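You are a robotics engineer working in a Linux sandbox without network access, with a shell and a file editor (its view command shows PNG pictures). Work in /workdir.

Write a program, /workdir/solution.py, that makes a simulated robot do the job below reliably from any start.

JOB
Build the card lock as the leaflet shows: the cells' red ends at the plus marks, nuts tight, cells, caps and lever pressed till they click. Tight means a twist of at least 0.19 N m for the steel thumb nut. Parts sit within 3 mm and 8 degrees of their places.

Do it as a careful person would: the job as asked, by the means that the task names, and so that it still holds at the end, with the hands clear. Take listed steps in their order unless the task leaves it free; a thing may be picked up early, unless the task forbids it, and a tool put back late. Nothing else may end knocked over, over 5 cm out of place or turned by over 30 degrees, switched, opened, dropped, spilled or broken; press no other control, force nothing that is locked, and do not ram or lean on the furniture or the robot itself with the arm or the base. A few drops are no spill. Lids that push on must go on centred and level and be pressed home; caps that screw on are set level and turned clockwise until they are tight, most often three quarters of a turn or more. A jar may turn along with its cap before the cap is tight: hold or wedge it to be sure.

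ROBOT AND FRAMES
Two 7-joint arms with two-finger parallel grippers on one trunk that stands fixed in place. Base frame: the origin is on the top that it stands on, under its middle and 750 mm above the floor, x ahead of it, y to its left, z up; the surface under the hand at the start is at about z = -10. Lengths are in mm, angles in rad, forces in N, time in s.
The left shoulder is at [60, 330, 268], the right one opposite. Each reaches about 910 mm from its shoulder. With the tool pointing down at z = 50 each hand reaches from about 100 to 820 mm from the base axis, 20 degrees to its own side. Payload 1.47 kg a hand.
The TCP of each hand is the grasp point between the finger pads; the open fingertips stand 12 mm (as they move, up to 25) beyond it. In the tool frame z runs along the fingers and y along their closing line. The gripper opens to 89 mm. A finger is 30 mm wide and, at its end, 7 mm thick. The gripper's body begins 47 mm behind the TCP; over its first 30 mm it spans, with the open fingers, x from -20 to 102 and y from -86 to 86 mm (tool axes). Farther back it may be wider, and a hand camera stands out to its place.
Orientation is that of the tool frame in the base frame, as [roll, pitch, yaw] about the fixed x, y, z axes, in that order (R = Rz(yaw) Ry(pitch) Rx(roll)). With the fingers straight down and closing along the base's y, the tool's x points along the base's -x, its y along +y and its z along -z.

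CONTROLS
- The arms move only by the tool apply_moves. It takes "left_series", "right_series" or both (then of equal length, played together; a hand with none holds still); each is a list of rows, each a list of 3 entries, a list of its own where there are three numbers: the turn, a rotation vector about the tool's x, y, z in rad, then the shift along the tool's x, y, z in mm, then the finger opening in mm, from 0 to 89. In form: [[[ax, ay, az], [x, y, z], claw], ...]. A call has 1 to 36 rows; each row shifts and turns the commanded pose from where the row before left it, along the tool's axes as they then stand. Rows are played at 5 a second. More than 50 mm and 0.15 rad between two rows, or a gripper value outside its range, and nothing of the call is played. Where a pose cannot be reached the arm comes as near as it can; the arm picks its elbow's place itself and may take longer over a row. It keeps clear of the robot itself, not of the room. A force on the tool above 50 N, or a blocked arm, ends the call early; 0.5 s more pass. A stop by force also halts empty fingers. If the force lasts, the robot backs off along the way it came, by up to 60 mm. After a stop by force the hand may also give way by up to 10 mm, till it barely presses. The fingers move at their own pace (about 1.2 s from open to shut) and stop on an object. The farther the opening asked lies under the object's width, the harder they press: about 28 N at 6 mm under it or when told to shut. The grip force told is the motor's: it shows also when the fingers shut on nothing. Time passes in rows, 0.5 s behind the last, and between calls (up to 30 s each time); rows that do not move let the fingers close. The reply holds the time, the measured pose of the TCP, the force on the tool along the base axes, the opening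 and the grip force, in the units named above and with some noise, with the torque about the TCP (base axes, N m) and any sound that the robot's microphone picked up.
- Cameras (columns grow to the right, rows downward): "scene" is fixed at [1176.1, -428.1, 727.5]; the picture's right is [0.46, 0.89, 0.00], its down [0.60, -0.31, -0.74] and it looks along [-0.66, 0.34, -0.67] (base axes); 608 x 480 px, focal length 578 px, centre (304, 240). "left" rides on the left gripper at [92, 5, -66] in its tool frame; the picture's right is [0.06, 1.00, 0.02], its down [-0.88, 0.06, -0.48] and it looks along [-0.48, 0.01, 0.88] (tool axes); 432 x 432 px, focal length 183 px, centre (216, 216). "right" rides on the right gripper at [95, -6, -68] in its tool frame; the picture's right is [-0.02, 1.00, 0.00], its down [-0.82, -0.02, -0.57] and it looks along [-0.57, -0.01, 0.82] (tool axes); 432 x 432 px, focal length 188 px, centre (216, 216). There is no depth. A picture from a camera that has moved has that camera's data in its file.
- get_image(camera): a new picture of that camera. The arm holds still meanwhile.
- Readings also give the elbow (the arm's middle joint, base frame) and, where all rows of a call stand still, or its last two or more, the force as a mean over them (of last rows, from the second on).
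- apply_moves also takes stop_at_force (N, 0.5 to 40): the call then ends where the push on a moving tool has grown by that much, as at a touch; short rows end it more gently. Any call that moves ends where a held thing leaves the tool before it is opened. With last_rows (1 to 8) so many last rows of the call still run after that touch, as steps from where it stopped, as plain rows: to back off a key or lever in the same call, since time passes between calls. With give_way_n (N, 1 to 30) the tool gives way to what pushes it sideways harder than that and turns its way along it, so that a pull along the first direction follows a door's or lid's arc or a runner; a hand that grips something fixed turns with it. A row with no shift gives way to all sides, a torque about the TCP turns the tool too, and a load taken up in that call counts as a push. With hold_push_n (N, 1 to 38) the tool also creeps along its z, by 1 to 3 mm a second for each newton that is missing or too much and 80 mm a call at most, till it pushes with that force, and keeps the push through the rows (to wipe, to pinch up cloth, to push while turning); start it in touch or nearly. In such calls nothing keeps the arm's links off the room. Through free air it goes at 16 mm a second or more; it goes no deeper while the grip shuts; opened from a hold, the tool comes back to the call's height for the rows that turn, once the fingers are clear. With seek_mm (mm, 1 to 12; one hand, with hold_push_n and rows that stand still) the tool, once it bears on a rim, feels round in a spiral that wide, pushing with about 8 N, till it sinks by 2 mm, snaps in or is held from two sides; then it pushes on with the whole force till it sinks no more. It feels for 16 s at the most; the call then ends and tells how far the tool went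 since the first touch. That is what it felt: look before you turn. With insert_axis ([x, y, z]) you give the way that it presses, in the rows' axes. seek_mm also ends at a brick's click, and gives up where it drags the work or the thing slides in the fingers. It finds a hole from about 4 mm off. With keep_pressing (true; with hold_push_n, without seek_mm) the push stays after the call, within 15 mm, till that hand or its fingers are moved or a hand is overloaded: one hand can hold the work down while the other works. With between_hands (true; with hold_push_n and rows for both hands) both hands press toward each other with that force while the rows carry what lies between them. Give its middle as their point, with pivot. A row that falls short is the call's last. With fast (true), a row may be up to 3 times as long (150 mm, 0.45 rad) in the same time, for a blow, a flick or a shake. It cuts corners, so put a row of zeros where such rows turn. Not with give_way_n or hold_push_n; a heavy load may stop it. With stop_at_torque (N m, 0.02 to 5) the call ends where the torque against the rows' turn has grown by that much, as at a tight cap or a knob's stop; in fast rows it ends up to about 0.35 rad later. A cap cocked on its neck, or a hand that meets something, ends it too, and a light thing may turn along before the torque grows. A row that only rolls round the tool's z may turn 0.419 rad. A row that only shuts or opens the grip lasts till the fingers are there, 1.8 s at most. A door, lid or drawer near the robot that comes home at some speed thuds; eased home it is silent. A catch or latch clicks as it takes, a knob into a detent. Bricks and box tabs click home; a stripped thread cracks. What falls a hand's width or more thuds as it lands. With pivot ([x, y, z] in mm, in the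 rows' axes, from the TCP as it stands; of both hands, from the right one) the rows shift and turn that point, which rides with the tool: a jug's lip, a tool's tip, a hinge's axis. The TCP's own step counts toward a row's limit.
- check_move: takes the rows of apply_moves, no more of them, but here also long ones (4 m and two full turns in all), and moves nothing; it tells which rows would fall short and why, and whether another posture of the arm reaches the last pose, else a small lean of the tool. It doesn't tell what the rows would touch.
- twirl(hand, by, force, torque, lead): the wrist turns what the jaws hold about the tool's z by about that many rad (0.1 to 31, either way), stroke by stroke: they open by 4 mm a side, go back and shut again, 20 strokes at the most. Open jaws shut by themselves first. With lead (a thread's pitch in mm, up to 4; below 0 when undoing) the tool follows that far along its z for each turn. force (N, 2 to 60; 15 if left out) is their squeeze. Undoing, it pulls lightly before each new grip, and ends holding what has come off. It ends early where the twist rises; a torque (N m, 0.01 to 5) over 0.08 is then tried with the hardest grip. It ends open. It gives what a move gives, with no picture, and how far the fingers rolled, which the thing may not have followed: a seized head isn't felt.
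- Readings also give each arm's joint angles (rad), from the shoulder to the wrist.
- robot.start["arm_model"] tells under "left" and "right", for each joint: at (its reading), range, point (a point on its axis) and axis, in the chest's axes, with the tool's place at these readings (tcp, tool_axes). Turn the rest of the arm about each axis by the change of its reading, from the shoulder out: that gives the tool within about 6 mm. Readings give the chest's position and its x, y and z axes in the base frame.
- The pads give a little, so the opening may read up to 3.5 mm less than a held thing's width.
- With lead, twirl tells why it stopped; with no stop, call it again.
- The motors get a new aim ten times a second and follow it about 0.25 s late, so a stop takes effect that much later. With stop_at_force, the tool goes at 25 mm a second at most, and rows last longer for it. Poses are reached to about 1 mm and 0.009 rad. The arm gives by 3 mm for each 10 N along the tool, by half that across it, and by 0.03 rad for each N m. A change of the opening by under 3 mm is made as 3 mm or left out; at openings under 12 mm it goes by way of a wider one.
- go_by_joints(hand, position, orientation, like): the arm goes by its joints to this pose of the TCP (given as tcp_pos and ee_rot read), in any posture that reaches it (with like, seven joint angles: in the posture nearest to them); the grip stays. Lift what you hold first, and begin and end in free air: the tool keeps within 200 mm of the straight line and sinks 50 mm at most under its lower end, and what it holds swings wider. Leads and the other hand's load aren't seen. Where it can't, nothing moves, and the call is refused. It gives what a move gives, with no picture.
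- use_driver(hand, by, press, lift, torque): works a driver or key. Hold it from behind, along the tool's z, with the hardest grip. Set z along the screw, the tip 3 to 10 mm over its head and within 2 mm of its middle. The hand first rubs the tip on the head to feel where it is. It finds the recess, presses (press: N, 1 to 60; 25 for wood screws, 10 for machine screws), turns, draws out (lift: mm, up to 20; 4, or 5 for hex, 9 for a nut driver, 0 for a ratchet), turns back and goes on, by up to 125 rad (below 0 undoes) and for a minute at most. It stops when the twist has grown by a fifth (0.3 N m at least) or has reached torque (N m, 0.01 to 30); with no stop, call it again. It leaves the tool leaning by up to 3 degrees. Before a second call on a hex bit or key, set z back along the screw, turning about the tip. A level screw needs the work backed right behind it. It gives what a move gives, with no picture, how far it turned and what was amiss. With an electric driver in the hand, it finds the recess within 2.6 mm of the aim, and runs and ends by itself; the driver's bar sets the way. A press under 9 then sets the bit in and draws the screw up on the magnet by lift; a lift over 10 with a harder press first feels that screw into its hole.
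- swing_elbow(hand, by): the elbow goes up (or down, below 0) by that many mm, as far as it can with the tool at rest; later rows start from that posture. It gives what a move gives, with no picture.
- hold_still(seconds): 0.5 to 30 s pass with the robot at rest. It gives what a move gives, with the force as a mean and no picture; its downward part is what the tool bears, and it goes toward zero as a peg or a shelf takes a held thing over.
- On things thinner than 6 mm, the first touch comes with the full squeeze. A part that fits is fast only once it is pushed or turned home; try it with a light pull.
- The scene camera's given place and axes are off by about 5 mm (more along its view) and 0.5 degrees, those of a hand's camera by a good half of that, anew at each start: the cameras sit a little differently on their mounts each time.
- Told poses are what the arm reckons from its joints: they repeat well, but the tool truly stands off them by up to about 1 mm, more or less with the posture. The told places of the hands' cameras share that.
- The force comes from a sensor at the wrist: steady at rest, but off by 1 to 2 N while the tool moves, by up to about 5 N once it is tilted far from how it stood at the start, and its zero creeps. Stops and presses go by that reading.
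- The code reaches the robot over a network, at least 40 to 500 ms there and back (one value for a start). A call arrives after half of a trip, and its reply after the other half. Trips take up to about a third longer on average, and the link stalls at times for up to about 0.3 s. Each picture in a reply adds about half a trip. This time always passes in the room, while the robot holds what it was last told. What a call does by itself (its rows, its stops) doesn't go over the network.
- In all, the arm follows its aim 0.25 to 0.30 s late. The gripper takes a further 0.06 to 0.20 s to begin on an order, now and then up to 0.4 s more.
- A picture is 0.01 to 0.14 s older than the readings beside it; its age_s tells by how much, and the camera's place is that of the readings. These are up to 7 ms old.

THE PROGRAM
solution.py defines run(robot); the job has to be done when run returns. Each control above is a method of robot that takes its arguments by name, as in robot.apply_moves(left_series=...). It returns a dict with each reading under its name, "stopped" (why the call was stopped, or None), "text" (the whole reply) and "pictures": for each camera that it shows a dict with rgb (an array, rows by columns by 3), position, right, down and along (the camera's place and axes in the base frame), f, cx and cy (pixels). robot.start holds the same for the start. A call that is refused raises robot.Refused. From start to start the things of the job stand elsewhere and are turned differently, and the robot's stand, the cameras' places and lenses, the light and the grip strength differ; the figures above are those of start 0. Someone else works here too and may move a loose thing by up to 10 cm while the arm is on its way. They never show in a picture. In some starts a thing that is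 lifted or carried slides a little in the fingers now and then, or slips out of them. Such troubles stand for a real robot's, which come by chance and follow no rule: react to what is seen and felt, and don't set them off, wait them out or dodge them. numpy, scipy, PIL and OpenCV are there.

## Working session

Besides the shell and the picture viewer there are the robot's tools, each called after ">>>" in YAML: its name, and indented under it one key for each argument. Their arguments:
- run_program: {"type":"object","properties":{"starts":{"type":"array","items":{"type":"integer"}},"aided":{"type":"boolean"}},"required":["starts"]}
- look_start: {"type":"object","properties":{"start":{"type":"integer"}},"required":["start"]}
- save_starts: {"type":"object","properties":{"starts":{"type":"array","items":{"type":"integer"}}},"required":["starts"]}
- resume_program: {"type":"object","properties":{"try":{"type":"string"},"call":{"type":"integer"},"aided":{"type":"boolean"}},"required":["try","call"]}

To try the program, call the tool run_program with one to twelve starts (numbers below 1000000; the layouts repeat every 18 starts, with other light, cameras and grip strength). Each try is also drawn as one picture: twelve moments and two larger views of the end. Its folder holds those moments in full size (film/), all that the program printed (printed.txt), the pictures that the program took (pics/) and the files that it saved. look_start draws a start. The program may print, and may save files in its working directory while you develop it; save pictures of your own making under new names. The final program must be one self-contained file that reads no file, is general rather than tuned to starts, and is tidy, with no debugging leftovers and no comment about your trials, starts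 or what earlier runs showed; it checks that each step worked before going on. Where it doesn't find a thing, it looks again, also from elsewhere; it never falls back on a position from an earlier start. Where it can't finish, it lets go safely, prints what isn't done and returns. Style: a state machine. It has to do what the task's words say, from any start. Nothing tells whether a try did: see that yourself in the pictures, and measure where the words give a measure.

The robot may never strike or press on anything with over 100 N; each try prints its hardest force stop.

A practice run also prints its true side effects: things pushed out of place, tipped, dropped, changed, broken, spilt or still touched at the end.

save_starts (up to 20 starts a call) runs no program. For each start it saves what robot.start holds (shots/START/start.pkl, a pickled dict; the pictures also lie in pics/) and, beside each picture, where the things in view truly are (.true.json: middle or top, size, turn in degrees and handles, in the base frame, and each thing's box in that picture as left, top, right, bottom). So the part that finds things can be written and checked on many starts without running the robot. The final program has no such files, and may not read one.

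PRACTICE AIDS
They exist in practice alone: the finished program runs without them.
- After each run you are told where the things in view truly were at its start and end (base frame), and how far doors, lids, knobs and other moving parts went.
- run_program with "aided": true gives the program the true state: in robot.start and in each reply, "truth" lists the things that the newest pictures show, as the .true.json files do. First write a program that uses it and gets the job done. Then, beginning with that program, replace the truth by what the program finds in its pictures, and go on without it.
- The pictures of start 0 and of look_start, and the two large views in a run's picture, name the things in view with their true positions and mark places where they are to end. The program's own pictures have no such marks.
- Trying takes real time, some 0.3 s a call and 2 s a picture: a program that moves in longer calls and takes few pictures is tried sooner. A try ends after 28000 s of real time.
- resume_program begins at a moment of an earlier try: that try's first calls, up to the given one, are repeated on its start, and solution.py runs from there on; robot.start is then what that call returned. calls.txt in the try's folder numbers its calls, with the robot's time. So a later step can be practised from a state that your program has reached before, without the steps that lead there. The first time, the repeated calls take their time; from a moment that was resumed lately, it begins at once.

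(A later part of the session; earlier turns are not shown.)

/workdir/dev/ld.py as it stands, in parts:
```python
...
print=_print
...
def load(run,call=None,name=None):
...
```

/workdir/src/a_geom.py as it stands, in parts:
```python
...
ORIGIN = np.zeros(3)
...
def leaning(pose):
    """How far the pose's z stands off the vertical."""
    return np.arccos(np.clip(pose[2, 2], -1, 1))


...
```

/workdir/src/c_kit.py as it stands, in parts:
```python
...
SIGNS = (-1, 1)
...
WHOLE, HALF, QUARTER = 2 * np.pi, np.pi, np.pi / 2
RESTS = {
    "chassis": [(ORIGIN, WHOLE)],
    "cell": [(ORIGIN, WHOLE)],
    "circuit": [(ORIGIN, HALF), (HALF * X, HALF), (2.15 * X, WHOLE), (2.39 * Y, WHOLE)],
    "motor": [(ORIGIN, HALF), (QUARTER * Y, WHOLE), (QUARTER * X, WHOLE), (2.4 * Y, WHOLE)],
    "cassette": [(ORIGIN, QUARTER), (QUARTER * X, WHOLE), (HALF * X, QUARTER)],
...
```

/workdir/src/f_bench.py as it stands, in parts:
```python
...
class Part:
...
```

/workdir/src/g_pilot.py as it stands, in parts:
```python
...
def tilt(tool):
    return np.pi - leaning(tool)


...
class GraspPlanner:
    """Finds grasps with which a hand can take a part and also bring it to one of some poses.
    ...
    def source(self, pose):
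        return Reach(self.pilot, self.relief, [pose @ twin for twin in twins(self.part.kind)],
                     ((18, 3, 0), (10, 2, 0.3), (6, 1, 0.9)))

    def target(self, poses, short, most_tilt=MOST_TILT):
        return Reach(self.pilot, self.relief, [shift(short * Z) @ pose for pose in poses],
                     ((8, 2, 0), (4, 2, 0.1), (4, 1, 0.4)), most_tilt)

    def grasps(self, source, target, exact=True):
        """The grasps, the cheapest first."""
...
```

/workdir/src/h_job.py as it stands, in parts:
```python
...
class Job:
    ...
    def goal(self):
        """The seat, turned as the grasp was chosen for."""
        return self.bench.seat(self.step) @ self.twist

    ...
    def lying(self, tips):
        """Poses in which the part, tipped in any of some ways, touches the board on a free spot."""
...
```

```bash
cd /workdir && cat src/g_pilot.py
```

```text
# ---------------------------------------------------------------------------
# Ways among the things
# ---------------------------------------------------------------------------

CEILING = 420
WRIST = -247 * Z
ATTITUDES = [turn(yaw * Z) @ DOWNWARD @ turn(lean) for yaw in fan(12) for lean in np.c_[lattice(0.6, 0.3), np.zeros(21)]]


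def surface(low, high, step):
    lines = [np.linspace(a, b, int((b - a) / step) + 2) for a, b in zip(low, high)]
    points = np.stack(np.meshgrid(*lines), -1).reshape(-1, 3)
    return points[((points == low) | (points == high)).any(1)]


@functools.lru_cache
def hand_points(opening):
    """Points on the fingers' ends, and on the rest of the hand."""
    boxes = hand_boxes(opening)
    ends = boxes[:, 1, 2] > -20 + fingertip(opening)
    return (np.vstack([surface(*corner, 3.5) for corner in boxes[ends]]),
            np.vstack([surface(*corner, 11) for corner in boxes[~ends]]))


def body_points(arm):
    """Points on an arm's hand and its load."""
    hand = np.vstack(hand_points(round(arm.width)))[::2]
    return np.vstack([hand, place(arm.hold, thinned(arm.load.shape.hull, 400))]) if arm.load else hand


def clearance(relief, tool, opening, margin=1):
    """How far the hand could sink before it touches anything."""
    fingers, rest = hand_points(round(opening))
    return min(relief.headroom(place(tool, fingers), margin), relief.headroom(place(tool, rest), 8) - 5)


def tilt(tool):
    return np.pi - leaning(tool)


def raised(pose, level):
    return shift(max(0.0, level - pose[2, 3]) * Z) @ pose


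def bearing(azimuth, slant):
    return np.array([np.cos(azimuth) * np.sin(slant), np.sin(azimuth) * np.sin(slant), np.cos(slant)])


class Pilot:
    """Takes the hands from place to place, one at a time, while the other waits aside."""

    def __init__(self, rig, bench):
        self.rig, self.bench = rig, bench

    def nearest_arms(self, point):
        return sorted(self.rig.arms, key=lambda arm: length(arm.chain.shoulder - point) + 100 * arm.parked)

    def may_reach(self, arm, tool):
        """Whether the wrist would be neither too far off nor too near a shoulder."""
        wrist = place(tool, WRIST)
        return (length(wrist - arm.chain.shoulder) < 730
                and all(length((wrist - each.chain.shoulder)[:2]) > 195 for each in self.rig.arms))

    def posture(self, arm, tool):
        return arm.chain.solve(tool) if self.may_reach(arm, tool) else None

    def may_roll(self, arm, tool, roll):
        """Whether the wrist can roll so far from a pose in one go."""
        ends = [self.posture(arm, tool @ turn(share * roll * Z)) for share in (-0.2, 1.2)]
        return all(angles is not None for angles in ends) and np.abs(ends[1] - ends[0]).max() < np.pi

    def courses(self, arm, goal):
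        """Ways from the hand to a goal that heed the joints but not the things: with the wrist going straight,
        as the joints would swing, and by way of a spot where there is room to turn."""
        first = arm.chain.solve(arm.aim, 0)
        sweep = arm.chain.sweep(arm.reading("joint angles") if first is None else first, arm.chain.solve(goal))
        sweep = [arm.aim, *sweep[1:-1], goal]
        start, end = place(arm.aim, WRIST), place(goal, WRIST)
        roomy = np.array([360, arm.chain.shoulder[1] / 3, (start[2] + end[2]) / 2])

        def strung(tools, a, b):
            return [shift(spot - place(tool, WRIST)) @ tool for tool, spot in zip(tools, np.linspace(a, b, len(tools)))]

        def slide(tool, a, b):
            return strung([tool] * (int(length(b - a) / ROW_SHIFT) + 2), a, b)

        yield strung(sweep, start, end)
        yield sweep
        yield slide(arm.aim, start, roomy) + strung(sweep[1:-1], roomy, roomy) + slide(goal, roomy, end)

    def routes(self, arm, goal):
        """The courses, each raised to an arch on which the hand and its load pass over all things."""
        relief, body = self.bench.skyline(but=arm.load), body_points(arm)
        for course in self.courses(arm, goal):
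            needs = [tool[2, 3] + max(0, 12 - relief.headroom(place(tool, body), BERTH)) for tool in course]
            needs = ndimage.maximum_filter1d(needs, 3)
            levels = np.minimum(np.maximum.accumulate(needs), np.maximum.accumulate(needs[::-1])[::-1])
            if levels.max() < CEILING:
                yield [raised(tool, level) for tool, level in zip(course, levels)]
            else: log("course blocked", np.flatnonzero(needs > CEILING), len(needs))

    def cross(self, arm, goal):
        """Goes up, across and down to a pose; tells whether there was a way."""
        for way in self.routes(arm, goal):
            if arm.reaches(*way, goal):
                arm.parked = False
                for leg, step in ((way[:1], 30), (way[1:], ROW_SHIFT), ([goal], 12)):
                    if rows_needed(arm.aim, leg[-1]) > 0.04:
                        arm.follow(*leg, step=step)
                        arm.raise_elbow()
                drift(arm)
                return True
        return False

    def get_clear(self, arm):
        """Where the robot itself keeps a hand from rising straight, it rises on a slant; tells whether it did."""
        if arm.reaches(shift(100 * Z) @ arm.aim):
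            return False
        relief, body = self.bench.relief(but=arm.load), body_points(arm)
        roomy = np.array([360, arm.chain.shoulder[1] / 3, 400]) - arm.aim[:3, 3]
        righting = arc(-arm.aim[:3, 2], unit(roomy))
        for aside, share, yaw in itertools.product((0, 70), (1, 0.5, 0), fan(8)):
            way = [shift(n * (100 * Z + aside * bearing(yaw, QUARTER))) @ swing(arm.aim, n * share * righting)
                   for n in np.linspace(0, 1, 9)]
            rooms = [relief.headroom(place(tool, body), 4) for tool in way]
            if (aside or not yaw) and min(rooms[1:]) > min(rooms[0], 8) and arm.reaches(*way[1:]):
                arm.follow(*way[1:])
                return True
        return False

    def travel(self, arm, goal):
        """Crosses to a pose, if need be after getting clear or untwisting the arm; tells whether there was a way."""
        if self.posture(arm, goal) is None:
            return False
        self.park(self.rig.other(arm))
        if self.cross(arm, goal) or self.get_clear(arm) and self.cross(arm, goal):
            return True
        if not arm.twisted:
            return False
        self.park(arm)
        return self.cross(arm, goal)

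    def park(self, arm):
        """Takes a hand aside, where its arm has room to untwist."""
        if not arm.parked:
            side = np.sign(arm.chain.shoulder[1])
            rest = shift(arm.chain.shoulder + (190, side * 250, 60)) @ turn((np.pi + 0.9 * side) * Z) @ DOWNWARD
            if not (self.cross(arm, rest) or self.get_clear(arm) and self.cross(arm, rest)):
                arm.follow(raised(arm.aim, 200))
            if arm.twisted or rows_needed(arm.aim, rest) > 1:
                arm.jump(rest, arm.chain.solve(rest))
            arm.parked = True

    def watch(self, arms, target, direction, distance, aslant=0.6):
        """A view of a point from a direction, looking at most so much aslant, or None if no hand gets there."""
        relief = self.bench.skyline(floor=UNSEEN_HEIGHT - 10)
        body = np.vstack(hand_points(WIDE_OPEN))
        for farther, arm in itertools.product((0, 30, 70), arms):
            eye, mount = target + (distance + farther) * direction, arm.camera.mount
            options = []
            for attitude in ATTITUDES:
                tool = shift(eye) @ attitude @ shift(-mount[:3, 3])
                seen = place(inverse(tool @ mount), target)
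                off_centre = length(seen[:2] / max(seen[2], 1) + (0, 0.25))
                if off_centre < aslant and relief.headroom(place(tool, body), BERTH) > 14:
                    options.append((off_centre + tilt(tool) + 0.4 * length(rotvec(inverse(arm.aim) @ tool)), tool))
            options = (tool for _, tool in sorted(options, key=lambda option: option[0]))
            for tool in itertools.islice((tool for tool in options if self.posture(arm, tool) is not None), 3):
                if self.travel(arm, tool):
                    arm.grip(WIDE_OPEN)
                    return arm.look()
        return None

    def circle(self, arms, target, distance, screens=(), count=3):
        """Views of a point from several sides."""
        heading = np.arctan2(arms[0].aim[1, 0], arms[0].aim[0, 0])
        views = []
        for azimuth, slant in ((1.7, 0.5), (-1.7, 0.5), (0, 0.6), (3.1, 0.4), (0.9, 0.6), (-0.9, 0.6), (0, 0)):
            direction = bearing(heading + azimuth, slant)
            ray = np.array([target + 8 * Z, target + distance * direction])
            rays = [(shape, place(inverse(pose), ray)) for shape, pose in screens]
            if len(views) < count and not any(shape.hides(ray[:1], ray[1])[0] for shape, ray in rays):
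                views += filter(None, [self.watch(arms, target, direction, distance)])
        return views


# ---------------------------------------------------------------------------
# Grasps
# ---------------------------------------------------------------------------

MOST_TILT = 1.42
DEPTHS = np.arange(-6, 8.1, 0.5)


@dataclass
class Grasp:
    """A way to take a part from a start to a goal, with the tool's pose on it and the jaws' openings."""
    cost: float
    arm: Arm
    tool: np.ndarray
    width: float
    opening: float
    release: float
    start: np.ndarray
    goal: np.ndarray


def twins(kind):
    return [turn(yaw * Z) for yaw in fan(TWINS[kind])]


@dataclass(eq=False)
class Pinch:
    """The jaws' frame on a part, its width there, and for each depth of the fingertips the cost of
    how little they hold. Jaws that come on askew leave it open just how they hold the part."""
    jaws: np.ndarray
    width: float
    costs: np.ndarray
    askew: bool

    def tool(self, depth):
        return self.jaws @ shift((depth - fingertip(self.width)) * Z)


@functools.lru_cache
def pinches(kind, shape):
    found = []
    for (pose, size), flip, pitch in itertools.product(PINCHES[kind], fan(2 if TWINS[kind] == 1 else 1), fan(40)):
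        pose, size = shift((shape.scale - 1) * pose[:3, 3]) @ pose, np.multiply(size, shape.scale)
        jaws = pose @ turn(flip * Z) @ turn(pitch * Y)
        hull, contacts = (place(inverse(jaws), each) for each in (shape.hull, place(pose, surface(-size / 2, size / 2, 2))))
        proud = hull[np.abs(hull[:, 1]) > size[1] / 2 + 1]
        for aside in (0, 5, -5, 9, -9):
            bites, fouls = (np.minimum(15 - np.abs(each[:, :1] - aside), DEPTHS - each[:, 2:]).max(0, initial=-9)
                            for each in (contacts, proud))
            costs = np.where((bites > 2.4) & (fouls < -1.5), 3 / np.clip(bites, 1, 14) + abs(aside) / 15, np.inf)
            if costs.min() < np.inf:
                found += [Pinch(jaws @ shift(aside * X) @ turn(roll * X), size[1], costs + 4 * abs(roll), roll != 0)
                          for roll in ((0,) if kind == "lever" else (0, 0.2, -0.2))]
    return found


class Reach:
    """How well the hands can pinch a part at any of some poses.

    Each of the gaps is how much wider the jaws open, the margin that they keep, and a cost.
    """

    def __init__(self, pilot, relief, poses, gaps, most_tilt=MOST_TILT):
        self.pilot, self.relief, self.poses, self.gaps, self.most_tilt = pilot, relief, np.array(poses), gaps, most_tilt
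        self.options = functools.cache(self.options)

    def least_tilt(self, pinch):
        return np.arccos(np.clip(-(self.poses[:, 2, :3] @ pinch.jaws[:3, 2]).min(), -1, 1))

    def deepest(self, pose, pinch, gap, margin):
        """The greatest depth of the fingertips at which the hand is clear, open or shut."""
        def blocked(depth):
            tool = pose @ pinch.tool(depth)
            return any(clearance(self.relief, tool, pinch.width + more, margin) < min(margin, 2)
                       for more in (2 * margin, gap))

        depths = DEPTHS[pinch.costs < np.inf]
        if any(map(blocked, (depths[0], -15, -30))):
            return -np.inf
        return depths[bisect.bisect(depths, False, lo=1, key=blocked) - 1]

    def strain(self, arm, tool):
        """The cost of the posture that an arm needs there and on its way out."""
        cost = 0.0
        for pose in (tool, tool @ shift(-40 * Z), shift(60 * Z) @ tool):
            angles = self.pilot.posture(arm, pose)
            if angles is None:
                return np.inf
            cost = max(cost, 0.2 * (angles[3] - 1.8) ** 2 + ramp(angles[3], 2.6, 2.9) + ramp(abs(angles[6]), 2.6, 3)
                       + ramp(abs(angles[5]), 0.4, 0.1))
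        return cost

    def options(self, pinch):
        """For each arm that can, and each depth, the cheapest way as (cost, number of the pose, opening)."""
        best = {}
        for number, pose in enumerate(self.poses):
            tool = pose @ pinch.tool(3)
            arms = [arm for arm in self.pilot.rig.arms if tilt(tool) < self.most_tilt and self.pilot.may_reach(arm, tool)]
            limits = [(self.deepest(pose, pinch, gap, margin), gap, cost) for gap, margin, cost in self.gaps if arms]
            for arm in arms if arms and max(limits)[0] > -np.inf else ():
                strain = self.strain(arm, tool) + 2 * tilt(tool)
                for limit, gap, cost in limits if strain < np.inf else ():
                    best[arm] = [min(old, (strain + cost, number, pinch.width + gap)) if depth <= limit else old
                                 for depth, old in zip(DEPTHS, best.get(arm, itertools.repeat((np.inf, 0, 0))))]
        return best


class GraspPlanner:
    """Finds grasps with which a hand can take a part and also bring it to one of some poses.

    Its whim is a random cost, so that what has failed is not chosen over and over.
    """

    def __init__(self, pilot, part, whim):
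        self.pilot, self.part, self.whim = pilot, part, whim
        self.relief = pilot.bench.relief(but=part)

    def source(self, pose):
        return Reach(self.pilot, self.relief, [pose @ twin for twin in twins(self.part.kind)],
                     ((18, 3, 0), (10, 2, 0.3), (6, 1, 0.9)))

    def target(self, poses, short, most_tilt=MOST_TILT):
        return Reach(self.pilot, self.relief, [shift(short * Z) @ pose for pose in poses],
                     ((8, 2, 0), (4, 2, 0.1), (4, 1, 0.4)), most_tilt)

    def grasps(self, source, target, exact=True):
        """The grasps, the cheapest first."""
        dice, bounds, found = np.random.default_rng(self.whim), [], []
        for pinch in pinches(self.part.kind, self.part.shape):
            tilts, whim = (source.least_tilt(pinch), target.least_tilt(pinch)), self.whim * dice.random()
            if tilts[0] < source.most_tilt and tilts[1] < target.most_tilt and not (exact and pinch.askew):
                bounds.append((2 * tilts[0] + 3 * tilts[1] + pinch.costs.min() + whim, whim, pinch))
        for bound, whim, pinch in sorted(bounds, key=lambda each: each[0]):
            while found and found[0].cost <= bound:
                yield found.pop(0)
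            if not all(reach.options(pinch) for reach in sorted((target, source), key=lambda reach: len(reach.poses))):
                continue
            picks, puts = source.options(pinch), target.options(pinch)
            for arm in (arm for arm in picks if arm in puts):
                costs = [bite + pick[0] + 1.5 * put[0] for bite, pick, put in zip(pinch.costs, picks[arm], puts[arm])]
                n = np.argmin(costs)
                if costs[n] < np.inf:
                    (_, start, opening), (_, goal, release) = picks[arm][n], puts[arm][n]
                    grasp = Grasp(costs[n] + whim, arm, pinch.tool(DEPTHS[n]), pinch.width, opening, release,
                                  source.poses[start], target.poses[goal])
                    bisect.insort(found, grasp, key=lambda each: each.cost)
        yield from found
```

```bash
cd /workdir && cat dev/ld.py && cat dev/tail.py && cat mk.py
```

```text
exec(open('/workdir/solution.py').read())
import sys
print=_print
out=_print
class R: pass
def load(run,call=None,name=None):
    d=pickle.load(open(f'/workdir/runs/{run}/log.pkl','rb'))
    st=[s for s in d['states'] if (call is None or s['call']==call) and (name is None or s['name']==name)][-1]
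    r=R(); r.start=d['start']
    for c in r.start['pictures'].values(): c['rgb']=np.full((432,432,3),128,np.uint8)
    job=Job(r); job.set_up(st['pose'],st['scale']); job.part=thaw(job.bench,st)
    for a,x in zip(job.rig.arms,st['arms']): a.camera.fix,a.camera.offsets,a.camera.casts,a.parked,a.command,a.opening=x
    def view(i):
        p=d['views'][i]; a=min(job.rig.arms,key=lambda a:np.abs(a.camera.mount-p['mount']).sum())
        v=View(dict(p,rgb=cv2.imdecode(p['png'],1)),a.camera,p['opening'],p['joints']); v.truth=p['truth']; v.i=i; return v
    return job,view,st,d
_l=open('/workdir/dev/lib.py').read(); exec(_l[_l.index('def draw'):_l.index('def truths')])


# ---- dev tail
import pickle,time,traceback,base64,zlib
np.set_printoptions(precision=2,suppress=True,linewidth=200)
NAMES={'lock cell':'cell','reader circuit':'circuit','clutch motor':'motor','spring cassette':'cassette','square spindle':'spindle','bronze lock cover':'cover','steel thumb nut':'nut','round reader cap':'cap','green signal lens':'lens','door lever':'lever','lock chassis':'chassis'}
G=dict(built=[],calls=0,truth=[],views=[],states=[],t0=time.process_time(),pic=0,w0=time.time())
Rating.__repr__=lambda r:f'<m{r.merit:.2f} e{r.edges:.2f} p{r.paints:.2f} s{r.share:.2f}>'
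LOG=[]
def out(*a): LOG.append(' '.join(str(x) for x in a))
_print=print
def print(*a,**k): out(*a); _print(f"[{G['calls']}]",str(' '.join(str(x) for x in a))[:150],flush=True)
def log(*a): out('   ',*[f'{x:.2f}' if isinstance(x,(float,np.floating)) else x for x in a])
def missed(arm,miss):
    G.setdefault('miss',[]).append(np.r_[miss[:3,3],rotvec(miss)])
    if length(miss[:3,3])>2 or length(rotvec(miss))>.025: log('MISS',G['calls'],miss[:3,3],rotvec(miss)*57.3)
def drift(arm):
    q=arm.chain.solve(arm.pose,0); r=arm.reading('joint angles'); G.setdefault('drift',[]).append((G['calls'],r,q))
def held(job,view,kept,slid,m):
    a,p=job.arm,job.part; o=[]
    for T in (kept,slid):
        h=inverse(view.tool)@T; o+=[(place(h,p.shape.middle)-place(a.hold,p.shape.middle)).round(1),(rotvec(h@inverse(a.hold))*57.3).round(1)]
    T=[t for t in G['truth'] if NAMES.get(t['name'])==p.kind]
    if T: o+=['err',((p.middle-min((t['centre'] for t in T),key=lambda c:length(c-p.middle)))@view.tool[:3,:3]).round(1)]
    log('hold' if p.pose is kept else 'SLID',f'v{view.n}',np.array(m),*o)
def PRESS(): return {}
def heard(job):
    return ' ; '.join(l for l in job.rig.reply['text'].split('\n') if l and not l.startswith(('left_','right_','chest','time_s','left joints','right joints','truth'))).replace(': the force on the tool changed by as much as was asked; the commanded pose now lies on the row\'s line, as far along as the tool got','')[:400]
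def note(job,tag,p):
    T=[t for t in G['truth'] if NAMES.get(t['name'])==p.kind]; o=''
    if T:
        t=min(T,key=lambda t:length(t['centre']-p.middle)); o=f"err {(p.middle-t['centre']).round(1)} tilt {t['tilt']} yaw {t['yaw']}"
    log(tag,p.kind,p.middle.round(1),'z',p.pose[:3,2],p.rating,o)
def freeze(job,name):
    b=job.bench; g=job.grasp
    return dict(name=name,call=G['calls'],nview=len(G['views']),left=len(job.steps),pose=b.pose,scale=b.scale,lock=b.lock.pose,built=[(LEAFLET.index(s),p) for s,p in b.built.items()],
        parts=[(p.kind,p.pose,p.rating and (p.rating.edges,p.rating.paints,p.rating.share),0,p is job.part) for p in b.parts],
        arms=[(a.camera.fix,a.camera.offsets,a.camera.casts[:20],a.parked,a.command,a.opening) for a in job.rig.arms])
def enter(job,state):
    out(f"[{G['calls']} t{job.rig.reply['time_s']:.0f} cpu{time.process_time()-G['t0']:.0f} v{len(G['views'])}]",state.__name__,job.steps[0].kind if job.steps else '')
    G['state']=state.__name__
    if job.bench: G['states'].append(freeze(job,state.__name__))
    if STOP and STOP(job,state.__name__): raise KeyboardInterrupt
class Proxy:
    def __init__(s,r): s.r=r; s.start=r.start; s.Refused=r.Refused
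    def __getattr__(s,n):
        def f(**k):
            G['calls']+=1
            if time.time()-G['w0']>WALL or G['calls']>4000: print('WATCHDOG'); raise KeyboardInterrupt
            try: r=getattr(s.r,n)(**k)
            except s.Refused as e: log('refused',n,str(e)[:80]); raise
            if n=='check_move' and 'fall short' in r['text']: log('SHORT',G['calls'],r['text'][r['text'].find('(row'):][:150])
            if r.get('truth'): G['truth']=r['truth']
            for a in (G['job'].rig.arms if 'job' in G and r.get('truth') and 'left_tcp_pos' in r else ()):
                if a.load:
                    P=shift(r[a.side+'_tcp_pos'])@turn(Rotation.from_euler('xyz',r[a.side+'_ee_rot']).as_rotvec())
                    T=[place(inverse(P),t['centre']) for t in r['truth'] if NAMES.get(t['name'])==a.load.kind]
                    if T:
                        c=min(T,key=length); l=G.get('inhand')
                        if l and l[0] is a.load and length(c-l[1])>1.8: log('TRUE-SLIDE',G['calls'],n,l[1].round(1),'->',c.round(1),r[a.side+'_grip_width'])
                        G['inhand']=(a.load,c)
            for t in (r.get('truth') or []) if 'job' in G else ():
                k=NAMES.get(t['name'],t['name']); x=np.r_[t['centre'],t['tilt']]; l=G.setdefault('seen',{}).get(k); j=G['job']
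                if k in('cell','nut'): continue
                if j.part and j.part.kind==k and j.part in j.bench.parts and G.get('state') not in('locate','choose_grasp','survey'): G['seen'].pop(k,None); continue
                if l is None or np.abs(l-x).max()>2.5:
                    if l is not None: log('TRUE-MOVE',G['calls'],n,k,l,'->',x)
                    G['seen'][k]=x
            if 'heard' in r['text']: log('SOUND',G['calls'],n,r.get('heard'))
            return r
        return f
_init=View.__init__
def _vi(s,picture,camera,opening,joints):
    _init(s,picture,camera,opening,joints); s.n=len(G['views'])
    G['views'].append(dict({k:v for k,v in picture.items() if k!='rgb'},png=cv2.imencode('.jpg',np.asarray(picture['rgb'],np.uint8),[1,98,cv2.IMWRITE_JPEG_SAMPLING_FACTOR,cv2.IMWRITE_JPEG_SAMPLING_FACTOR_444])[1],mount=camera.mount,opening=opening,joints=joints,call=G['calls'],truth=G['truth']))
View.__init__=_vi
WALL=10000; STOP=None
def thaw(b,st):
    b.lock.pose=st['lock']; cur=None
    b.built={LEAFLET[n]:T for n,T in st['built']}; b.reshape()
    for k,T,r,_,c in st['parts']:
        b.parts.append(Part(k,b.shapes[k],T,r and Rating(*r)))
        if c: cur=b.parts[-1]
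    return cur
RESUME=None
def run(robot):
    p=Proxy(robot); state=None
    if RESUME:
        start,st=pickle.loads(zlib.decompress(base64.b64decode(RESUME)))
        for c in start['pictures'].values(): c['rgb']=np.full((432,432,3),128,np.uint8)
        p.start=start; job=Job(p); job.rig.reply=robot.start; job.set_up(st['pose'],st['scale']); job.calibrated=True; G['calls']=st['call']
        job.part=thaw(job.bench,st)
        for a,x in zip(job.rig.arms,st['arms']): a.camera.fix,a.camera.offsets,a.camera.casts,a.parked,a.command,a.opening=x
        state=getattr(job,st['name'])
    else: job=Job(p)
    G['job']=job
    try: job.run(state)
    except KeyboardInterrupt: pass
    except Exception: out(traceback.format_exc()); _print(traceback.format_exc()[-500:])
    start={k:v for k,v in p.start.items() if k not in('pictures','text','truth')}
    start['pictures']={c:{k:v for k,v in d.items() if k!='rgb'} for c,d in p.start['pictures'].items()}
    if job.bench: G['states'].append(freeze(job,'end'))
    pickle.dump(dict(start=start,views=G['views'],states=G['states'],miss=G.get('miss'),drift=G.get('drift')),open('log.pkl','wb'))
    import resource; print('END left',len(job.steps),'t',job.rig.reply['time_s'],'MB',resource.getrusage(0).ru_maxrss//1024)
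    open('log.txt','w').write('\n'.join(LOG)+'\n')
# usage: mk.py [stop=EXPR] [resume=RUN:CALL]
import sys,glob,pickle,zlib,base64
s=''.join(open(f).read() for f in sorted(glob.glob('/workdir/src/*.py')))+open('/workdir/dev/tail.py').read()
for a in sys.argv[1:]:
    k,v=a.split('=',1)
    if k=='stop': s+=f'STOP=lambda job,name: {v}\n'
    if k=='add': s+=open(v).read()
    if k=='resume':
        r,c=v.split(':'); d=pickle.load(open(f'/workdir/runs/{r}/log.pkl','rb')); st=[x for x in d['states'] if x['call']==int(c) and x['name']=='locate'][0]
        s+=f'RESUME={base64.b64encode(zlib.compress(pickle.dumps((d["start"],st))))!r}\n'
open('/workdir/solution.py','w').write(s); compile(s,'s','exec')
```

```bash
cd /workdir && cat src/f_bench.py
```

```text
# ---------------------------------------------------------------------------
# What lies where
# ---------------------------------------------------------------------------

NEAREST_X, BERTH, TALL, BULKY, UNSEEN_HEIGHT = 70, 20, 150, 45, 25
FAINT, LIKELY, CERTAIN, PLAIN = 0.13, 0.23, 0.35, 0.42


class Relief:
    """A map of how high things stand, with a cell for each square millimetre."""
    CORNER, SIZE = np.array([-100, -750]), np.array([1200, 1500])

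    def __init__(self, floor, parts=()):
        self.heights = np.full(self.SIZE, floor, np.float32)
        self.widened = {}
        for part in parts:
            window, heights = footprint(part.shape, part.pose.tobytes())
            self.heights[window] = np.maximum(self.heights[window], heights)

    @classmethod
    def cells(cls, points):
        return np.clip(np.round(points[..., :2]).astype(int) - cls.CORNER, 0, cls.SIZE - 1)

    def under(self, points, margin=0):
        """The greatest height within a margin of each point. Tall things, which cannot be passed over, get less."""
        if margin not in self.widened:
            narrow = cv2.getStructuringElement(cv2.MORPH_ELLIPSE, (2 * min(margin, 4) + 1,) * 2)
            self.widened[margin] = cv2.dilate(self.heights, narrow)
            if margin > 4:
                low = np.where(self.heights < TALL, self.heights, self.heights.min())
                self.widened[margin] = np.maximum(self.widened[margin], cv2.dilate(low, np.ones((2 * margin + 1,) * 2)))
        cells = self.cells(points)
        return self.widened[margin][cells[..., 0], cells[..., 1]]

    def headroom(self, points, margin):
        return (points[:, 2] - self.under(points, margin)).min()


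@functools.lru_cache
def footprint(shape, pose_bytes):
    """The window of a relief that a thing covers, and its heights there."""
    pose = np.frombuffer(pose_bytes).reshape(4, 4)
    extent = place(pose, corners(shape.low, shape.high))
    low, high = (Relief.cells(end) for end in (extent.min(0), extent.max(0)))
    window = np.s_[low[0]:high[0] + 1, low[1]:high[1] + 1]
    inward, top, depth = inverse(pose), extent[:, 2].max() + 1, np.ptp(extent[:, 2]) + 2
    heights = []
    for line in np.mgrid[window].transpose(1, 2, 0) + Relief.CORNER:
        starts = np.c_[line, np.full(len(line), top)]
        shares = shape.meets(place(inward, starts), place(inward, starts - depth * Z))
        heights.append(np.where(shares < 1, top - depth * shares, -np.inf))
    return window, np.float32(heights)


def nearest_views(views, point, screens, most):
    showing = [view for view in views if view.shows(point[None], screens)[0]]
    return sorted(showing, key=lambda view: length(view.eye - point))[:most]


def fine_fan(shape, period):
    return fan(int(period * min(shape.radius, 50) / 4) + 1, period)


class Plan:
    """What the views show at each height over a square of ground, as seen from above."""
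    STOREY = 5.0

    def __init__(self, views, middle, reach, ground, screens, cell=1.5):
        self.views, self.ground, self.cell = views, ground, cell
        line = np.arange(-reach, reach, cell)
        cells = np.dstack(np.meshgrid(middle[0] + line, middle[1] + line))
        heights = ground.under(cells)
        self.points = np.dstack([cells, blurred(heights, 8 / cell)]).astype(np.float32)
        self.on_board = heights > ground.heights.min()
        rise, run = np.gradient(self.points[..., 2], cell)
        self.border = doubled(np.dstack([-rise, run])) * ramp(np.hypot(rise, run), 0.05, 0.2)[..., None]
        self.masks = [view.mask(screens) for view in views]
        self.storeys, self.layers = {}, {}

    def storey(self, number):
        """The colours, the grain and the upright edges at one height, mostly from the nearest views."""
        if number not in self.storeys:
            points = self.points + np.float32(number * self.STOREY * Z)
            sums = np.zeros(points.shape[:2] + (7,), np.float32)
            for view, mask in zip(self.views, self.masks):
                rays = np.float32(view.eye) - points
                weights = (200 * rays[..., 2] / np.einsum("ijk,ijk->ij", rays, rays)) ** 3
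                x, y, wide, high = cv2.boundingRect((weights > 0.012).astype(np.uint8))
                if wide:
                    window = np.s_[y:y + high, x:x + wide]
                    pixels = view.project(points[window])
                    image = sample(blurred(view.rgb, 0.6), pixels) / view.camera.tint
                    lines, border = grain(image), self.border[window]
                    lines -= np.maximum((lines * border).sum(2, keepdims=True), 0) * border
                    upright = (lines * doubled(rays[window][..., :2])).sum(2)
                    found = np.dstack([image, lines, upright, np.ones_like(upright)])
                    sums[window] += (weights[window] * sample(mask, pixels, cv2.INTER_NEAREST))[..., None] * found
            sums[points[..., 0] < NEAREST_X] = 0
            sums /= sums[..., 6:] + np.float32([1e-6] * 3 + [0.02] * 4)
            self.storeys[number] = sums.astype(np.float16)
        return self.storeys[number]

    def layer(self, name, height, stride):
        """One measure at one height. Steel tells nothing off the board, where the table is as grey."""
        key = name, round(height / self.STOREY), stride
        if key not in self.layers:
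            storey = self.storey(key[1])
            if name in ("cos", "sin", "upright"):
                layer = np.float32(storey[..., 3 + ("cos", "sin", "upright").index(name)])
            else:
                layer = likeness(np.float32(storey[..., :3]), name) * storey[..., 6]
                layer *= np.maximum(self.on_board, {"steel": 0, "polished": 0.4}.get(name, 1))
            self.layers[key] = blurred(layer, 0.4 * stride + 0.2)[::stride, ::stride].copy()
        return self.layers[key]

    def merits(self, shape, attitude, stride):
        """A map of the merit of a thing that lies on the ground in some attitude."""
        above = place(inverse(attitude), 1e4 * Z)
        points, tangents = shape.outline(above, 200)
        terms = []
        for point, run, weight in zip(place(attitude, points), tangents @ attitude[:3, :3].T, balanced(tangents)):
            if abs(run[2]) > 0.8:
                terms.append(("upright", point, weight))
            else:
                terms += zip(("cos", "sin"), (point, point), weight * doubled(run[None, :2])[0])
        shows = ~shape.hides(shape.skin, above)
        for n, paint in enumerate(shape.paints):
            patch = thinned(shape.skin[shows & (shape.patches == n)], 24)
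            terms += [(paint, point, 0.3 / len(shape.paints) / len(patch)) for point in place(attitude, patch)]
        size, rim = len(self.points[::stride]), int(shape.radius / self.cell / stride) + 2
        total = np.zeros((size + 2 * rim,) * 2, np.float32)
        for name, point, weight in terms:
            x, y = rim - np.round(point[:2] / self.cell / stride).astype(int)
            total[y:y + size, x:x + size] += np.float32(weight) * self.layer(name, point[2], stride)
        return total[rim:-rim, rim:-rim]

    def sightings(self, shape, rest):
        """Rough poses of a thing in one of its rests that differ from each other, the likeliest first."""
        tip, period = rest
        stride = round((4.5 if shape.radius > BULKY else 3 if period else 1.5) / self.cell)
        peaks = []
        for yaw in fan(int(period * np.clip(shape.radius / 5, 2.5, 16)) + 1, period):
            attitude = turn(yaw * Z) @ turn(tip) @ shift(-shape.middle)
            attitude[2, 3] -= place(attitude, shape.edges)[:, 2].min()
            merits = self.merits(shape, attitude, stride)
            rows, columns = np.nonzero((merits == cv2.dilate(merits, np.ones((9, 9)))) & (merits > 0.03))
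            for n in np.argsort(merits[rows, columns])[-12:]:
                peaks.append((merits[rows[n], columns[n]], self.points[stride * rows[n], stride * columns[n]], attitude))
        taken = []
        for _, spot, attitude in sorted(peaks, key=lambda peak: -peak[0]):
            if all(length(spot - other) > shape.radius or (period > 4 and np.vdot(attitude[:3, :3], lie[:3, :3]) < 1)
                   for other, lie in taken):
                taken.append((spot, attitude))
                yield shift(spot) @ attitude


@dataclass(eq=False)
class Part:
    kind: str
    shape: Shape
    pose: np.ndarray
    rating: Rating = None

    @property
    def middle(self):
        return place(self.pose, self.shape.middle)


class Bench:
    """The board, the lock as far as it is built, and the loose parts found so far."""

    def __init__(self, pose, scale, columns):
        self.pose, self.scale = pose, scale
        self.shapes = {kind: Shape(solids, scale) for kind, solids in SOLIDS.items()}
        self.lock = Part("chassis", self.shapes["chassis"], pose)
        self.parts, self.built, self.turned_beds, self.shunned = [], {}, [], []
        table = pose[2, 3] + TABLE_TOP * scale
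        board, *self.fixtures = [Part("board", Shape([solid], scale), pose) for solid in SOLIDS["board"]]
        self.ground = Relief(table, [board])
        for x, y in columns:
            foot = box(2 * Z, (156, 156, 4), "black") if y else rod(ORIGIN, Z, 50, 58, "steel")
            self.fixtures += [Part("column", Shape([solid]), shift(x, y, table))
                              for solid in (foot, rod(ORIGIN, Z, 600, 52, "steel"))]
        foot = pose @ shift(0, 152 * scale, TABLE_TOP)
        self.fixtures += [Part("leaflet", Shape([box((0, 170, -2), (600, 340, 4), "steel")]), foot @ turn(0.94 * X)),
                          Part("leaflet", Shape([box((0, 140, 137), (600, 130, 274), "steel")]), foot)]

    def things(self, but=None):
        return [part for part in (*self.fixtures, self.lock, *self.parts) if part is not but]

    def screens(self, but=None):
        """The shapes and poses of all that is bulky enough to hide something."""
        return [(part.shape, part.pose) for part in self.things(but) if part.kind != "board" or part.shape.high[2] > 5]

    def relief(self, but=None):
        return Relief(self.ground.heights, self.things(but))

    def skyline(self, but=None, floor=UNSEEN_HEIGHT):
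        """The relief for a passing hand: it is filled up to a floor above the board, and has the shunned places."""
        return Relief(np.maximum(self.ground.heights, self.pose[2, 3] + floor), self.things(but) + self.shunned)

    def shun(self, part):
        """Till a part is found again, passing hands keep clear of all places to which it could have swung."""
        top = place(part.pose, part.shape.hull)[:, 2].max() + 5
        self.shunned.append(Part("room", Shape([rod(ORIGIN, -Z, 50, 2 * part.shape.radius, "steel")]), shift(*part.middle[:2], top)))

    def lose(self, part):
        self.parts = [other for other in self.parts if other is not part]
        self.shun(part)

    def find(self, part):
        self.parts = [other for other in self.parts if length(other.middle - part.middle) > 8] + [part]
        self.shunned = []

    def vacant(self, shape, pose):
        """Whether a thing at this pose would be clear of the ground and of all that is known. Bulky ones are hollow."""
        points = place(pose, thinned(shape.hull, 200))
        for other, where in self.screens():
            if length(place(where, other.middle) - place(pose, shape.middle)) < other.radius + shape.radius:
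                gaps = other.gap(place(inverse(where), points))
                engulfs = np.mean(shape.gap(place(inverse(pose) @ where, thinned(other.hull, 200))) < -0.3) > 0.15
                if np.mean(gaps < -1.5) > 0.1 or np.mean(gaps < 1) > 0.55 or engulfs and shape.radius < BULKY:
                    return False
        return np.mean(points[:, 2] < self.ground.under(points) - 3) < 0.15

    def bedded(self, shape, pose, ground):
        """A level pose, laid on the ground and tilted as the thing would lie across the board's edge."""
        points = place(pose, thinned(shape.hull, 200))
        middle, heights = points.mean(0), ground.under(points)
        if ground is self.ground:
            if not 0.1 < np.mean(heights > self.pose[2, 3] - 5) < 0.65:
                return shift((np.median(heights) - points[:, 2].min()) * Z) @ pose
            slope = np.linalg.lstsq(points[:, :2] - middle[:2], heights - heights.mean(), rcond=None)[0]
            pose = swing(pose, arc(Z, unit(np.r_[-slope, 1])), middle)
        return shift(-ground.headroom(place(pose, shape.hull), 0) * Z) @ pose

    @staticmethod
    def leeway(shape, pose, relief):
        """How far a rough pose may be off: on even ground a thing lies flat."""
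        under = thinned(place(pose, shape.hull), 300)[:, None, :2] + lattice(4, 4)
        tilt = min(0.25, 7 / shape.radius)
        if np.ptp(relief.under(under)) < 1:
            return slack((1.5, 1.5, 0.4), (0.012, 0.012, tilt / 2))
        return slack(2.5, (tilt, tilt, tilt / 2))

    def plan(self, views, middle=None, reach=480, on_top=False):
        """A plan of the ground about the lock, or one in which the lock and the parts count as ground."""
        middle = place(self.pose, -70 * Y) if middle is None else middle
        ground = Relief(self.ground.heights, [self.lock, *self.parts]) if on_top else self.ground
        things = self.fixtures if on_top else self.things()
        return Plan(views, middle, reach, ground, [(part.shape, part.pose) for part in things if part.kind != "board"])

    def search(self, kind, plan, most, hints=()):
        """The places where a plan's views show something like a thing, the likeliest first."""
        shape, rough = self.shapes[kind], list(hints)
        if kind in HOLDERS:
            rough.append(self.pose @ shift(np.multiply(HOLDERS[kind], self.scale)) @ CROSSWISE)
        for rest in RESTS[kind]:
            poses = (self.bedded(shape, pose, plan.ground) for pose in plan.sightings(shape, rest))
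            rough += itertools.islice((pose for pose in poses if self.vacant(shape, pose)), most)
        plan.layers.clear()
        found, spots = self.refined(kind, plan.views, rough), []
        for part in list(found):
            if len(spots) < most / 2 and all(length(part.middle - spot) > 25 for spot in spots):
                spots.append(part.middle)
                best = part if kind == "nut" else found[0]
                fallen = leaning(best.pose) > length(RESTS[kind][0][0]) + 0.4
                if part.rating.merit > FAINT and (best.rating.merit < PLAIN or fallen):
                    found += self.refined(kind, plan.views, self.rummage(kind, plan, part.middle))
        return sorted(found, key=lambda part: -part.rating.merit)

    def rummage(self, kind, plan, spot):
        """The best rough poses of a thing near a spot, from trying all its rests, turns and places in the pictures."""
        shape, screens, tries = self.shapes[kind], self.screens(), []
        uneven = np.ptp(plan.ground.under(spot[:2] + lattice(shape.radius, 3))) > 3
        dice, slides = np.random.default_rng(0), lattice(30, 1.4 if uneven else 2.5)
        for tip, period in RESTS[kind]:
            for yaw in fine_fan(shape, period):
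                attitude = turn(yaw * Z) @ turn(tip) @ shift(-shape.middle)
                tips = dice.normal(size=(len(slides), 3)) * (1, 1, 0) * uneven * min(0.25, 12 / shape.radius)
                arms = place(attitude, thinned(shape.hull, 100)) @ Rotation.from_rotvec(-tips).as_matrix()
                heights = (plan.ground.under(spot[:2] + slides[:, None] + arms[..., :2]) - arms[..., 2]).max(1)
                level = np.median(heights[length(slides) < 10])
                tries.append((shift(*spot[:2], level) @ attitude, np.c_[slides, heights - level, tips]))
        poses = ranked(shape, tries, nearest_views(plan.views, spot + 6 * Z, screens, 3), screens)
        return itertools.islice((pose for pose in poses if self.vacant(shape, pose)), 6)

    def refined(self, kind, views, poses):
        """The things that are fitted from rough poses, the likeliest first."""
        shape, screens, relief, found = self.shapes[kind], self.screens(), self.relief(), []
        for pose in poses:
            near = nearest_views(views, place(pose, shape.middle) + 6 * Z, screens, 4)
            found.append(Part(kind, shape, *refine(shape, pose, near, self.leeway(shape, pose, relief), screens)))
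        return sorted((part for part in found if self.vacant(shape, part.pose)), key=lambda part: -part.rating.merit)

    def caught(self, step, views, but=None):
        """A step's part as the views show it best in or on its seat, where it may be askew."""
        shape, seat, screens = self.shapes[step.kind], self.seat(step), self.screens(but)
        dice, tries, tip = np.random.default_rng(0), [], min(0.17, 10 / shape.radius)
        for yaw in fine_fan(shape, WHOLE / TWINS[step.kind]):
            pose, tips = seat @ turn(yaw * Z), dice.normal(size=(500, 3)) * (tip, tip, 0.02)
            shifts = np.c_[dice.normal(size=(500, 2)), step.rim * dice.random(500) ** 2]
            tries.append((pose, np.c_[shifts + np.cross(tips, pose[:3, :3] @ shape.middle + 10 * Z), tips]))
        found = [Part(step.kind, shape, *refine(shape, pose, views, slack(2, 3 / shape.radius), screens))
                 for pose in (seat, *ranked(shape, tries, views, screens)[:5])]
        return max(found, key=lambda part: (part.pose[2, 3] > seat[2, 3] - 2.5, part.rating.fit * min(1, 2 * part.rating.share)))

    def track(self, views, guess=None):
        """Follows the lock, which lies loose on the board; tells whether the views agree with where it then is."""
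        lock, screens = self.lock, self.screens(but=self.lock)
        pose = lock.pose if guess is None else guess
        if rate(lock.shape, pose, views, screens).share < 0.08:
            return guess is None
        tries = []
        for spread in (0, 3, 8, 8):
            doubt = slack((spread + 1, spread + 1, 0.01), (1e-5, 1e-5, 0.005 * (spread + 1)))
            pose = anneal(lock.shape, pose, views, doubt, screens) if spread else pose
            pose = fit(lock.shape, pose, views, doubt, screens=screens)
            tries.append((rate(lock.shape, pose, views, screens).edges - 0.1 / len(views) * bool(spread), pose))
            log("track", spread, (inverse(lock.pose) @ pose)[:2, 3], rotvec(inverse(lock.pose) @ pose)[2] * 57.3, tries[-1][0])
            if tries[-1][0] > CERTAIN:
                break
        edges, pose = max(tries, key=lambda each: each[0])
        if edges > LIKELY:
            lock.pose = pose
        return edges > LIKELY

    def refind(self, views):
        """Looks for the lock farther off; tells whether the views show it."""
        lock = self.lock
        plan = Plan(views, lock.middle, 320, self.ground, self.screens(but=lock))
        guesses = (pose for pose in plan.sightings(lock.shape, RESTS["chassis"][0]) if pose[:3, 0] @ lock.pose[:3, 0] > 0)
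        return any(self.track(views, shift((lock.pose - guess)[2, 3] * Z) @ guess) for guess in itertools.islice(guesses, 2))

    def read_plus_marks(self, views):
        """Notes the beds whose plus mark lies toward the chassis' -x."""
        for step in LEAFLET[:len(BEDS)]:
            marks = [(step.seat[0] + sign * along, step.seat[1], BED_TOP) for sign in SIGNS for along in (7, 9, 11)]
            marks = place(self.pose, np.multiply(marks, self.scale))
            reds = sum(sample(view.layer("red"), view.project(marks)[None])[0] * view.shows(marks).all() for view in views)
            log("plus", reds)
            if reds[:3].sum() > reds[3:].sum():
                self.turned_beds.append(step)

    def seat(self, step):
        """The pose of a step's part once it is built in. A seat in a host stands as far off as the host does."""
        spot = np.multiply(step.seat, self.scale)
        for host, pose in self.built.items():
            if host.kind == step.host:
                unturned = swing(pose, -rotvec(pose)[2] * pose[:3, 2])
                spot[:2] = place(unturned, spot - np.multiply(host.seat, self.scale) + 15 * Z)[:2]
        return self.lock.pose @ shift(spot) @ turn(HALF * (step in self.turned_beds) * Z)

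    def build_in(self, part, step):
        """From now on the part counts as a piece of the lock."""
        self.built[step] = inverse(self.lock.pose) @ part.pose
        self.parts.remove(part)
        self.reshape()

    def drop_strays(self, views):
        """Parts that the views do not show in their seats count as loose again."""
        pieces = {step: (self.shapes[step.kind], self.lock.pose @ pose) for step, pose in self.built.items()}
        for step, piece in pieces.items():
            others = [other for other in pieces.values() if other is not piece]
            rating = rate(*piece, views, [(self.shapes["chassis"], self.lock.pose), *others])
            if not step.fastening and rating.share > 0.3: log("piece", step.kind, rating)
            if not step.fastening and rating.share > 0.4 and rating.edges < FAINT:
                self.parts.append(Part(step.kind, *piece, rating))
                del self.built[step]
                self.reshape()

    def reshape(self):
        solids = SOLIDS["chassis"]
        for step, pose in self.built.items():
            shape, nominal = self.shapes[step.kind], shift((1 / self.scale - 1) * pose[:3, 3]) @ pose
            solids = [solid for solid in solids if shape.gap(place(inverse(pose), solid.edges * self.scale)).max() > 1]
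            solids += [solid.moved(nominal) for solid in SOLIDS[step.kind]]
        self.lock.shape = Shape(solids, self.scale)

    def free_spots(self, part):
        """Points on the board, each with the room that is free about it."""
        free = np.abs(self.relief(but=part).heights - self.pose[2, 3]) < 1
        room = Relief(cv2.distanceTransform(free.astype(np.uint8), cv2.DIST_L2, 3))
        grid = lattice(380, 15)
        spots = place(self.pose, np.c_[grid, np.zeros(len(grid))])
        return spots, room.under(spots)
```

```bash
cd /workdir && export OMP_NUM_THREADS=1 && python mk.py && cat > dev/tflip.py <<'E'
exec(open('/workdir/dev/ld.py').read())
import time
job,view,st,d=load('029_start27',985,'choose_grasp')
b=job.bench; old=job.part; b.parts.remove(old)
for kind in sys.argv[1:]:
  for tip,_ in RESTS[kind][1:]:
    sh=b.shapes[kind]
    job.part=part=Part(kind,sh,old.pose); part.pose=job.lying([tip])[2]
    pl=GraspPlanner(job.pilot,part,0); src=pl.source(part.pose)
    for short in (2,8,14):
        o=[]; t=time.time()
        for t2 in (0,.4,.8,1.15,QUARTER,1.8,2.15):
            if t2<leaning(part.pose)-.3:
                P=job.lying([t2*s*a for s in SIGNS for a in (X,Y)] if t2 else [ORIGIN])
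                g=next(pl.grasps(src,pl.target(P,short),False),None)
                if g: o.append(f'{t2:.2f}: c{g.cost:.1f} {tilt(g.start@g.tool):.2f}/{tilt(g.goal@g.tool):.2f}')
                if len(o)==2: break
        print(kind,tip,short,o,f'{time.time()-t:.0f}s',flush=True)
E
(timeout 560 python dev/tflip.py lens nut cap > v/f1.txt 2>&1 &) ; timeout 560 python dev/tflip.py circuit motor cassette spindle; cat v/f1.txt
```

```text
circuit [3.14 0.   0.  ] 2 ['1.57: c4.8 0.63/0.94', '1.80: c3.9 0.63/0.71'] 2s
circuit [3.14 0.   0.  ] 8 ['1.57: c4.8 0.63/0.94', '1.80: c3.9 0.63/0.71'] 1s
circuit [3.14 0.   0.  ] 14 ['1.57: c4.7 0.63/0.94', '1.80: c3.9 0.63/0.71'] 1s
circuit [2.15 0.   0.  ] 2 [] 0s
circuit [2.15 0.   0.  ] 8 [] 0s
circuit [2.15 0.   0.  ] 14 [] 0s
circuit [0.   2.39 0.  ] 2 ['0.80: c5.9 0.51/1.08', '1.15: c3.8 0.51/0.73'] 2s
circuit [0.   2.39 0.  ] 8 ['0.80: c5.8 0.51/1.08', '1.15: c3.8 0.51/0.73'] 1s
circuit [0.   2.39 0.  ] 14 ['0.80: c5.8 0.35/1.24', '1.15: c3.7 0.51/0.73'] 1s
motor [0.   1.57 0.  ] 2 ['0.40: c3.8 0.31/0.86', '0.80: c2.4 0.31/0.46'] 3s
motor [0.   1.57 0.  ] 8 ['0.00: c7.3 0.96/0.66', '0.40: c3.7 0.31/0.86'] 1s
motor [0.   1.57 0.  ] 14 ['0.00: c6.3 0.47/1.10', '0.40: c3.7 0.31/0.86'] 1s
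motor [1.57 0.   0.  ] 2 ['0.40: c3.3 0.47/0.70', '0.80: c2.2 0.47/0.30'] 1s
motor [1.57 0.   0.  ] 8 ['0.40: c3.3 0.47/0.70', '0.80: c2.2 0.47/0.30'] 1s
motor [1.57 0.   0.  ] 14 ['0.40: c3.3 0.47/0.70', '0.80: c2.2 0.47/0.30'] 1s
motor [0.  2.4 0. ] 2 ['1.15: c4.1 0.36/0.89', '1.57: c2.5 0.36/0.47'] 2s
motor [0.  2.4 0. ] 8 ['0.80: c7.4 1.00/0.64', '1.15: c3.9 0.36/0.89'] 1s
motor [0.  2.4 0. ] 14 ['0.80: c6.2 0.36/1.24', '1.15: c3.9 0.36/0.89'] 1s
cassette [1.57 0.   0.  ] 2 ['0.40: c3.3 0.47/0.70', '0.80: c2.2 0.47/0.30'] 1s
cassette [1.57 0.   0.  ] 8 ['0.40: c3.3 0.47/0.70', '0.80: c2.2 0.47/0.30'] 1s
cassette [1.57 0.   0.  ] 14 ['0.40: c3.3 0.47/0.70', '0.80: c2.2 0.47/0.30'] 1s
cassette [3.14 0.   0.  ] 2 ['1.57: c4.9 0.79/0.79', '1.80: c3.9 0.63/0.71'] 2s
cassette [3.14 0.   0.  ] 8 ['1.57: c4.9 0.79/0.79', '1.80: c3.9 0.63/0.71'] 1s
cassette [3.14 0.   0.  ] 14 ['1.57: c4.8 0.79/0.79', '1.80: c3.9 0.63/0.71'] 2s
spindle [1.57 0.   0.  ] 2 ['0.40: c4.1 0.31/0.86', '0.80: c2.9 0.31/0.46'] 2s
spindle [1.57 0.   0.  ] 8 ['0.40: c4.1 0.31/0.86', '0.80: c2.9 0.31/0.46'] 2s
spindle [1.57 0.   0.  ] 14 ['0.40: c4.1 0.31/0.86', '0.80: c2.9 0.31/0.46'] 2s
lens [3.14 0.   0.  ] 2 ['1.80: c6.6 0.31/1.03', '2.15: c4.0 0.16/0.83'] 11s
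lens [3.14 0.   0.  ] 8 ['1.80: c5.2 0.31/1.03', '2.15: c3.5 0.16/0.83'] 3s
lens [3.14 0.   0.  ] 14 ['1.57: c6.2 0.63/0.94', '1.80: c4.9 0.63/0.71'] 1s
lens [0.65 0.   0.  ] 2 ['0.00: c2.5 0.34/0.31'] 3s
lens [0.65 0.   0.  ] 8 ['0.00: c2.3 0.18/0.47'] 2s
lens [0.65 0.   0.  ] 14 ['0.00: c2.3 0.18/0.47'] 2s
```

```bash
cd /workdir && sleep 60; cat v/f1.txt; ls runs; grep -h "has left the hand\|held thing left" runs/*/printed.txt | wc -l
```

```text
lens [3.14 0.   0.  ] 2 ['1.80: c6.6 0.31/1.03', '2.15: c4.0 0.16/0.83'] 11s
lens [3.14 0.   0.  ] 8 ['1.80: c5.2 0.31/1.03', '2.15: c3.5 0.16/0.83'] 3s
lens [3.14 0.   0.  ] 14 ['1.57: c6.2 0.63/0.94', '1.80: c4.9 0.63/0.71'] 1s
lens [0.65 0.   0.  ] 2 ['0.00: c2.5 0.34/0.31'] 3s
lens [0.65 0.   0.  ] 8 ['0.00: c2.3 0.18/0.47'] 2s
lens [0.65 0.   0.  ] 14 ['0.00: c2.3 0.18/0.47'] 2s
lens [1.57 0.   0.  ] 2 ['0.80: c3.7 0.16/0.61', '1.15: c2.1 0.16/0.26'] 13s
lens [1.57 0.   0.  ] 8 ['0.40: c6.1 0.00/1.17', '0.80: c3.1 0.16/0.61'] 15s
lens [1.57 0.   0.  ] 14 ['0.40: c4.6 0.47/0.70', '0.80: c3.0 0.00/0.77'] 17s
nut [3.14 0.   0.  ] 2 ['1.80: c6.3 0.16/1.18', '2.15: c3.7 0.16/0.83'] 8s
nut [3.14 0.   0.  ] 8 ['1.57: c7.5 0.63/0.94', '1.80: c5.3 0.47/0.87'] 1s
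nut [3.14 0.   0.  ] 14 ['1.57: c6.4 0.47/1.10', '1.80: c5.2 0.47/0.87'] 1s
nut [0.75 0.   0.  ] 2 ['0.00: c2.5 0.28/0.47', '0.40: c1.3 0.28/0.07'] 3s
nut [0.75 0.   0.  ] 8 ['0.00: c2.4 0.28/0.47', '0.40: c1.3 0.28/0.07'] 2s
nut [0.75 0.   0.  ] 14 ['0.00: c2.4 0.28/0.47', '0.40: c1.3 0.28/0.07'] 2s
nut [1.57 0.   0.  ] 2 ['0.40: c5.6 0.00/1.17', '0.80: c2.5 0.31/0.46'] 15s
nut [1.57 0.   0.  ] 8 ['0.40: c4.6 0.47/0.70', '0.80: c2.5 0.31/0.46'] 15s
002_start9
004_start9
005_start9
006_start2
007_start2
008_start13
008_start2
009_start2
010_start0
010_start1
010_start11
010_start13
010_start15
010_start17
010_start3
010_start4
010_start5
010_start6
010_start7
010_start8
011_start7
012_start17
013_start17
014_start17
014_start6
014_start7
014_start8
015_start6
015_start7
017_start0
017_start13
017_start17
017_start6
017_start8
017_start9
018_start6
019_start9
020_start13
021_start13
022_start17
022_start6
022_start8
022_start9
023_start8
024_start0
024_start1
024_start11
024_start13
024_start2
024_start3
024_start4
024_start5
025_start0
025_start10
025_start12
025_start13
025_start2
025_start4
025_start7
025_start8
026_start0
026_start13
026_start14
026_start15
026_start16
026_start19
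026_start24
026_start3
027_start19
028_start18
028_start20
028_start21
028_start22
028_start23
028_start25
028_start26
028_start27
029_start27
22
```

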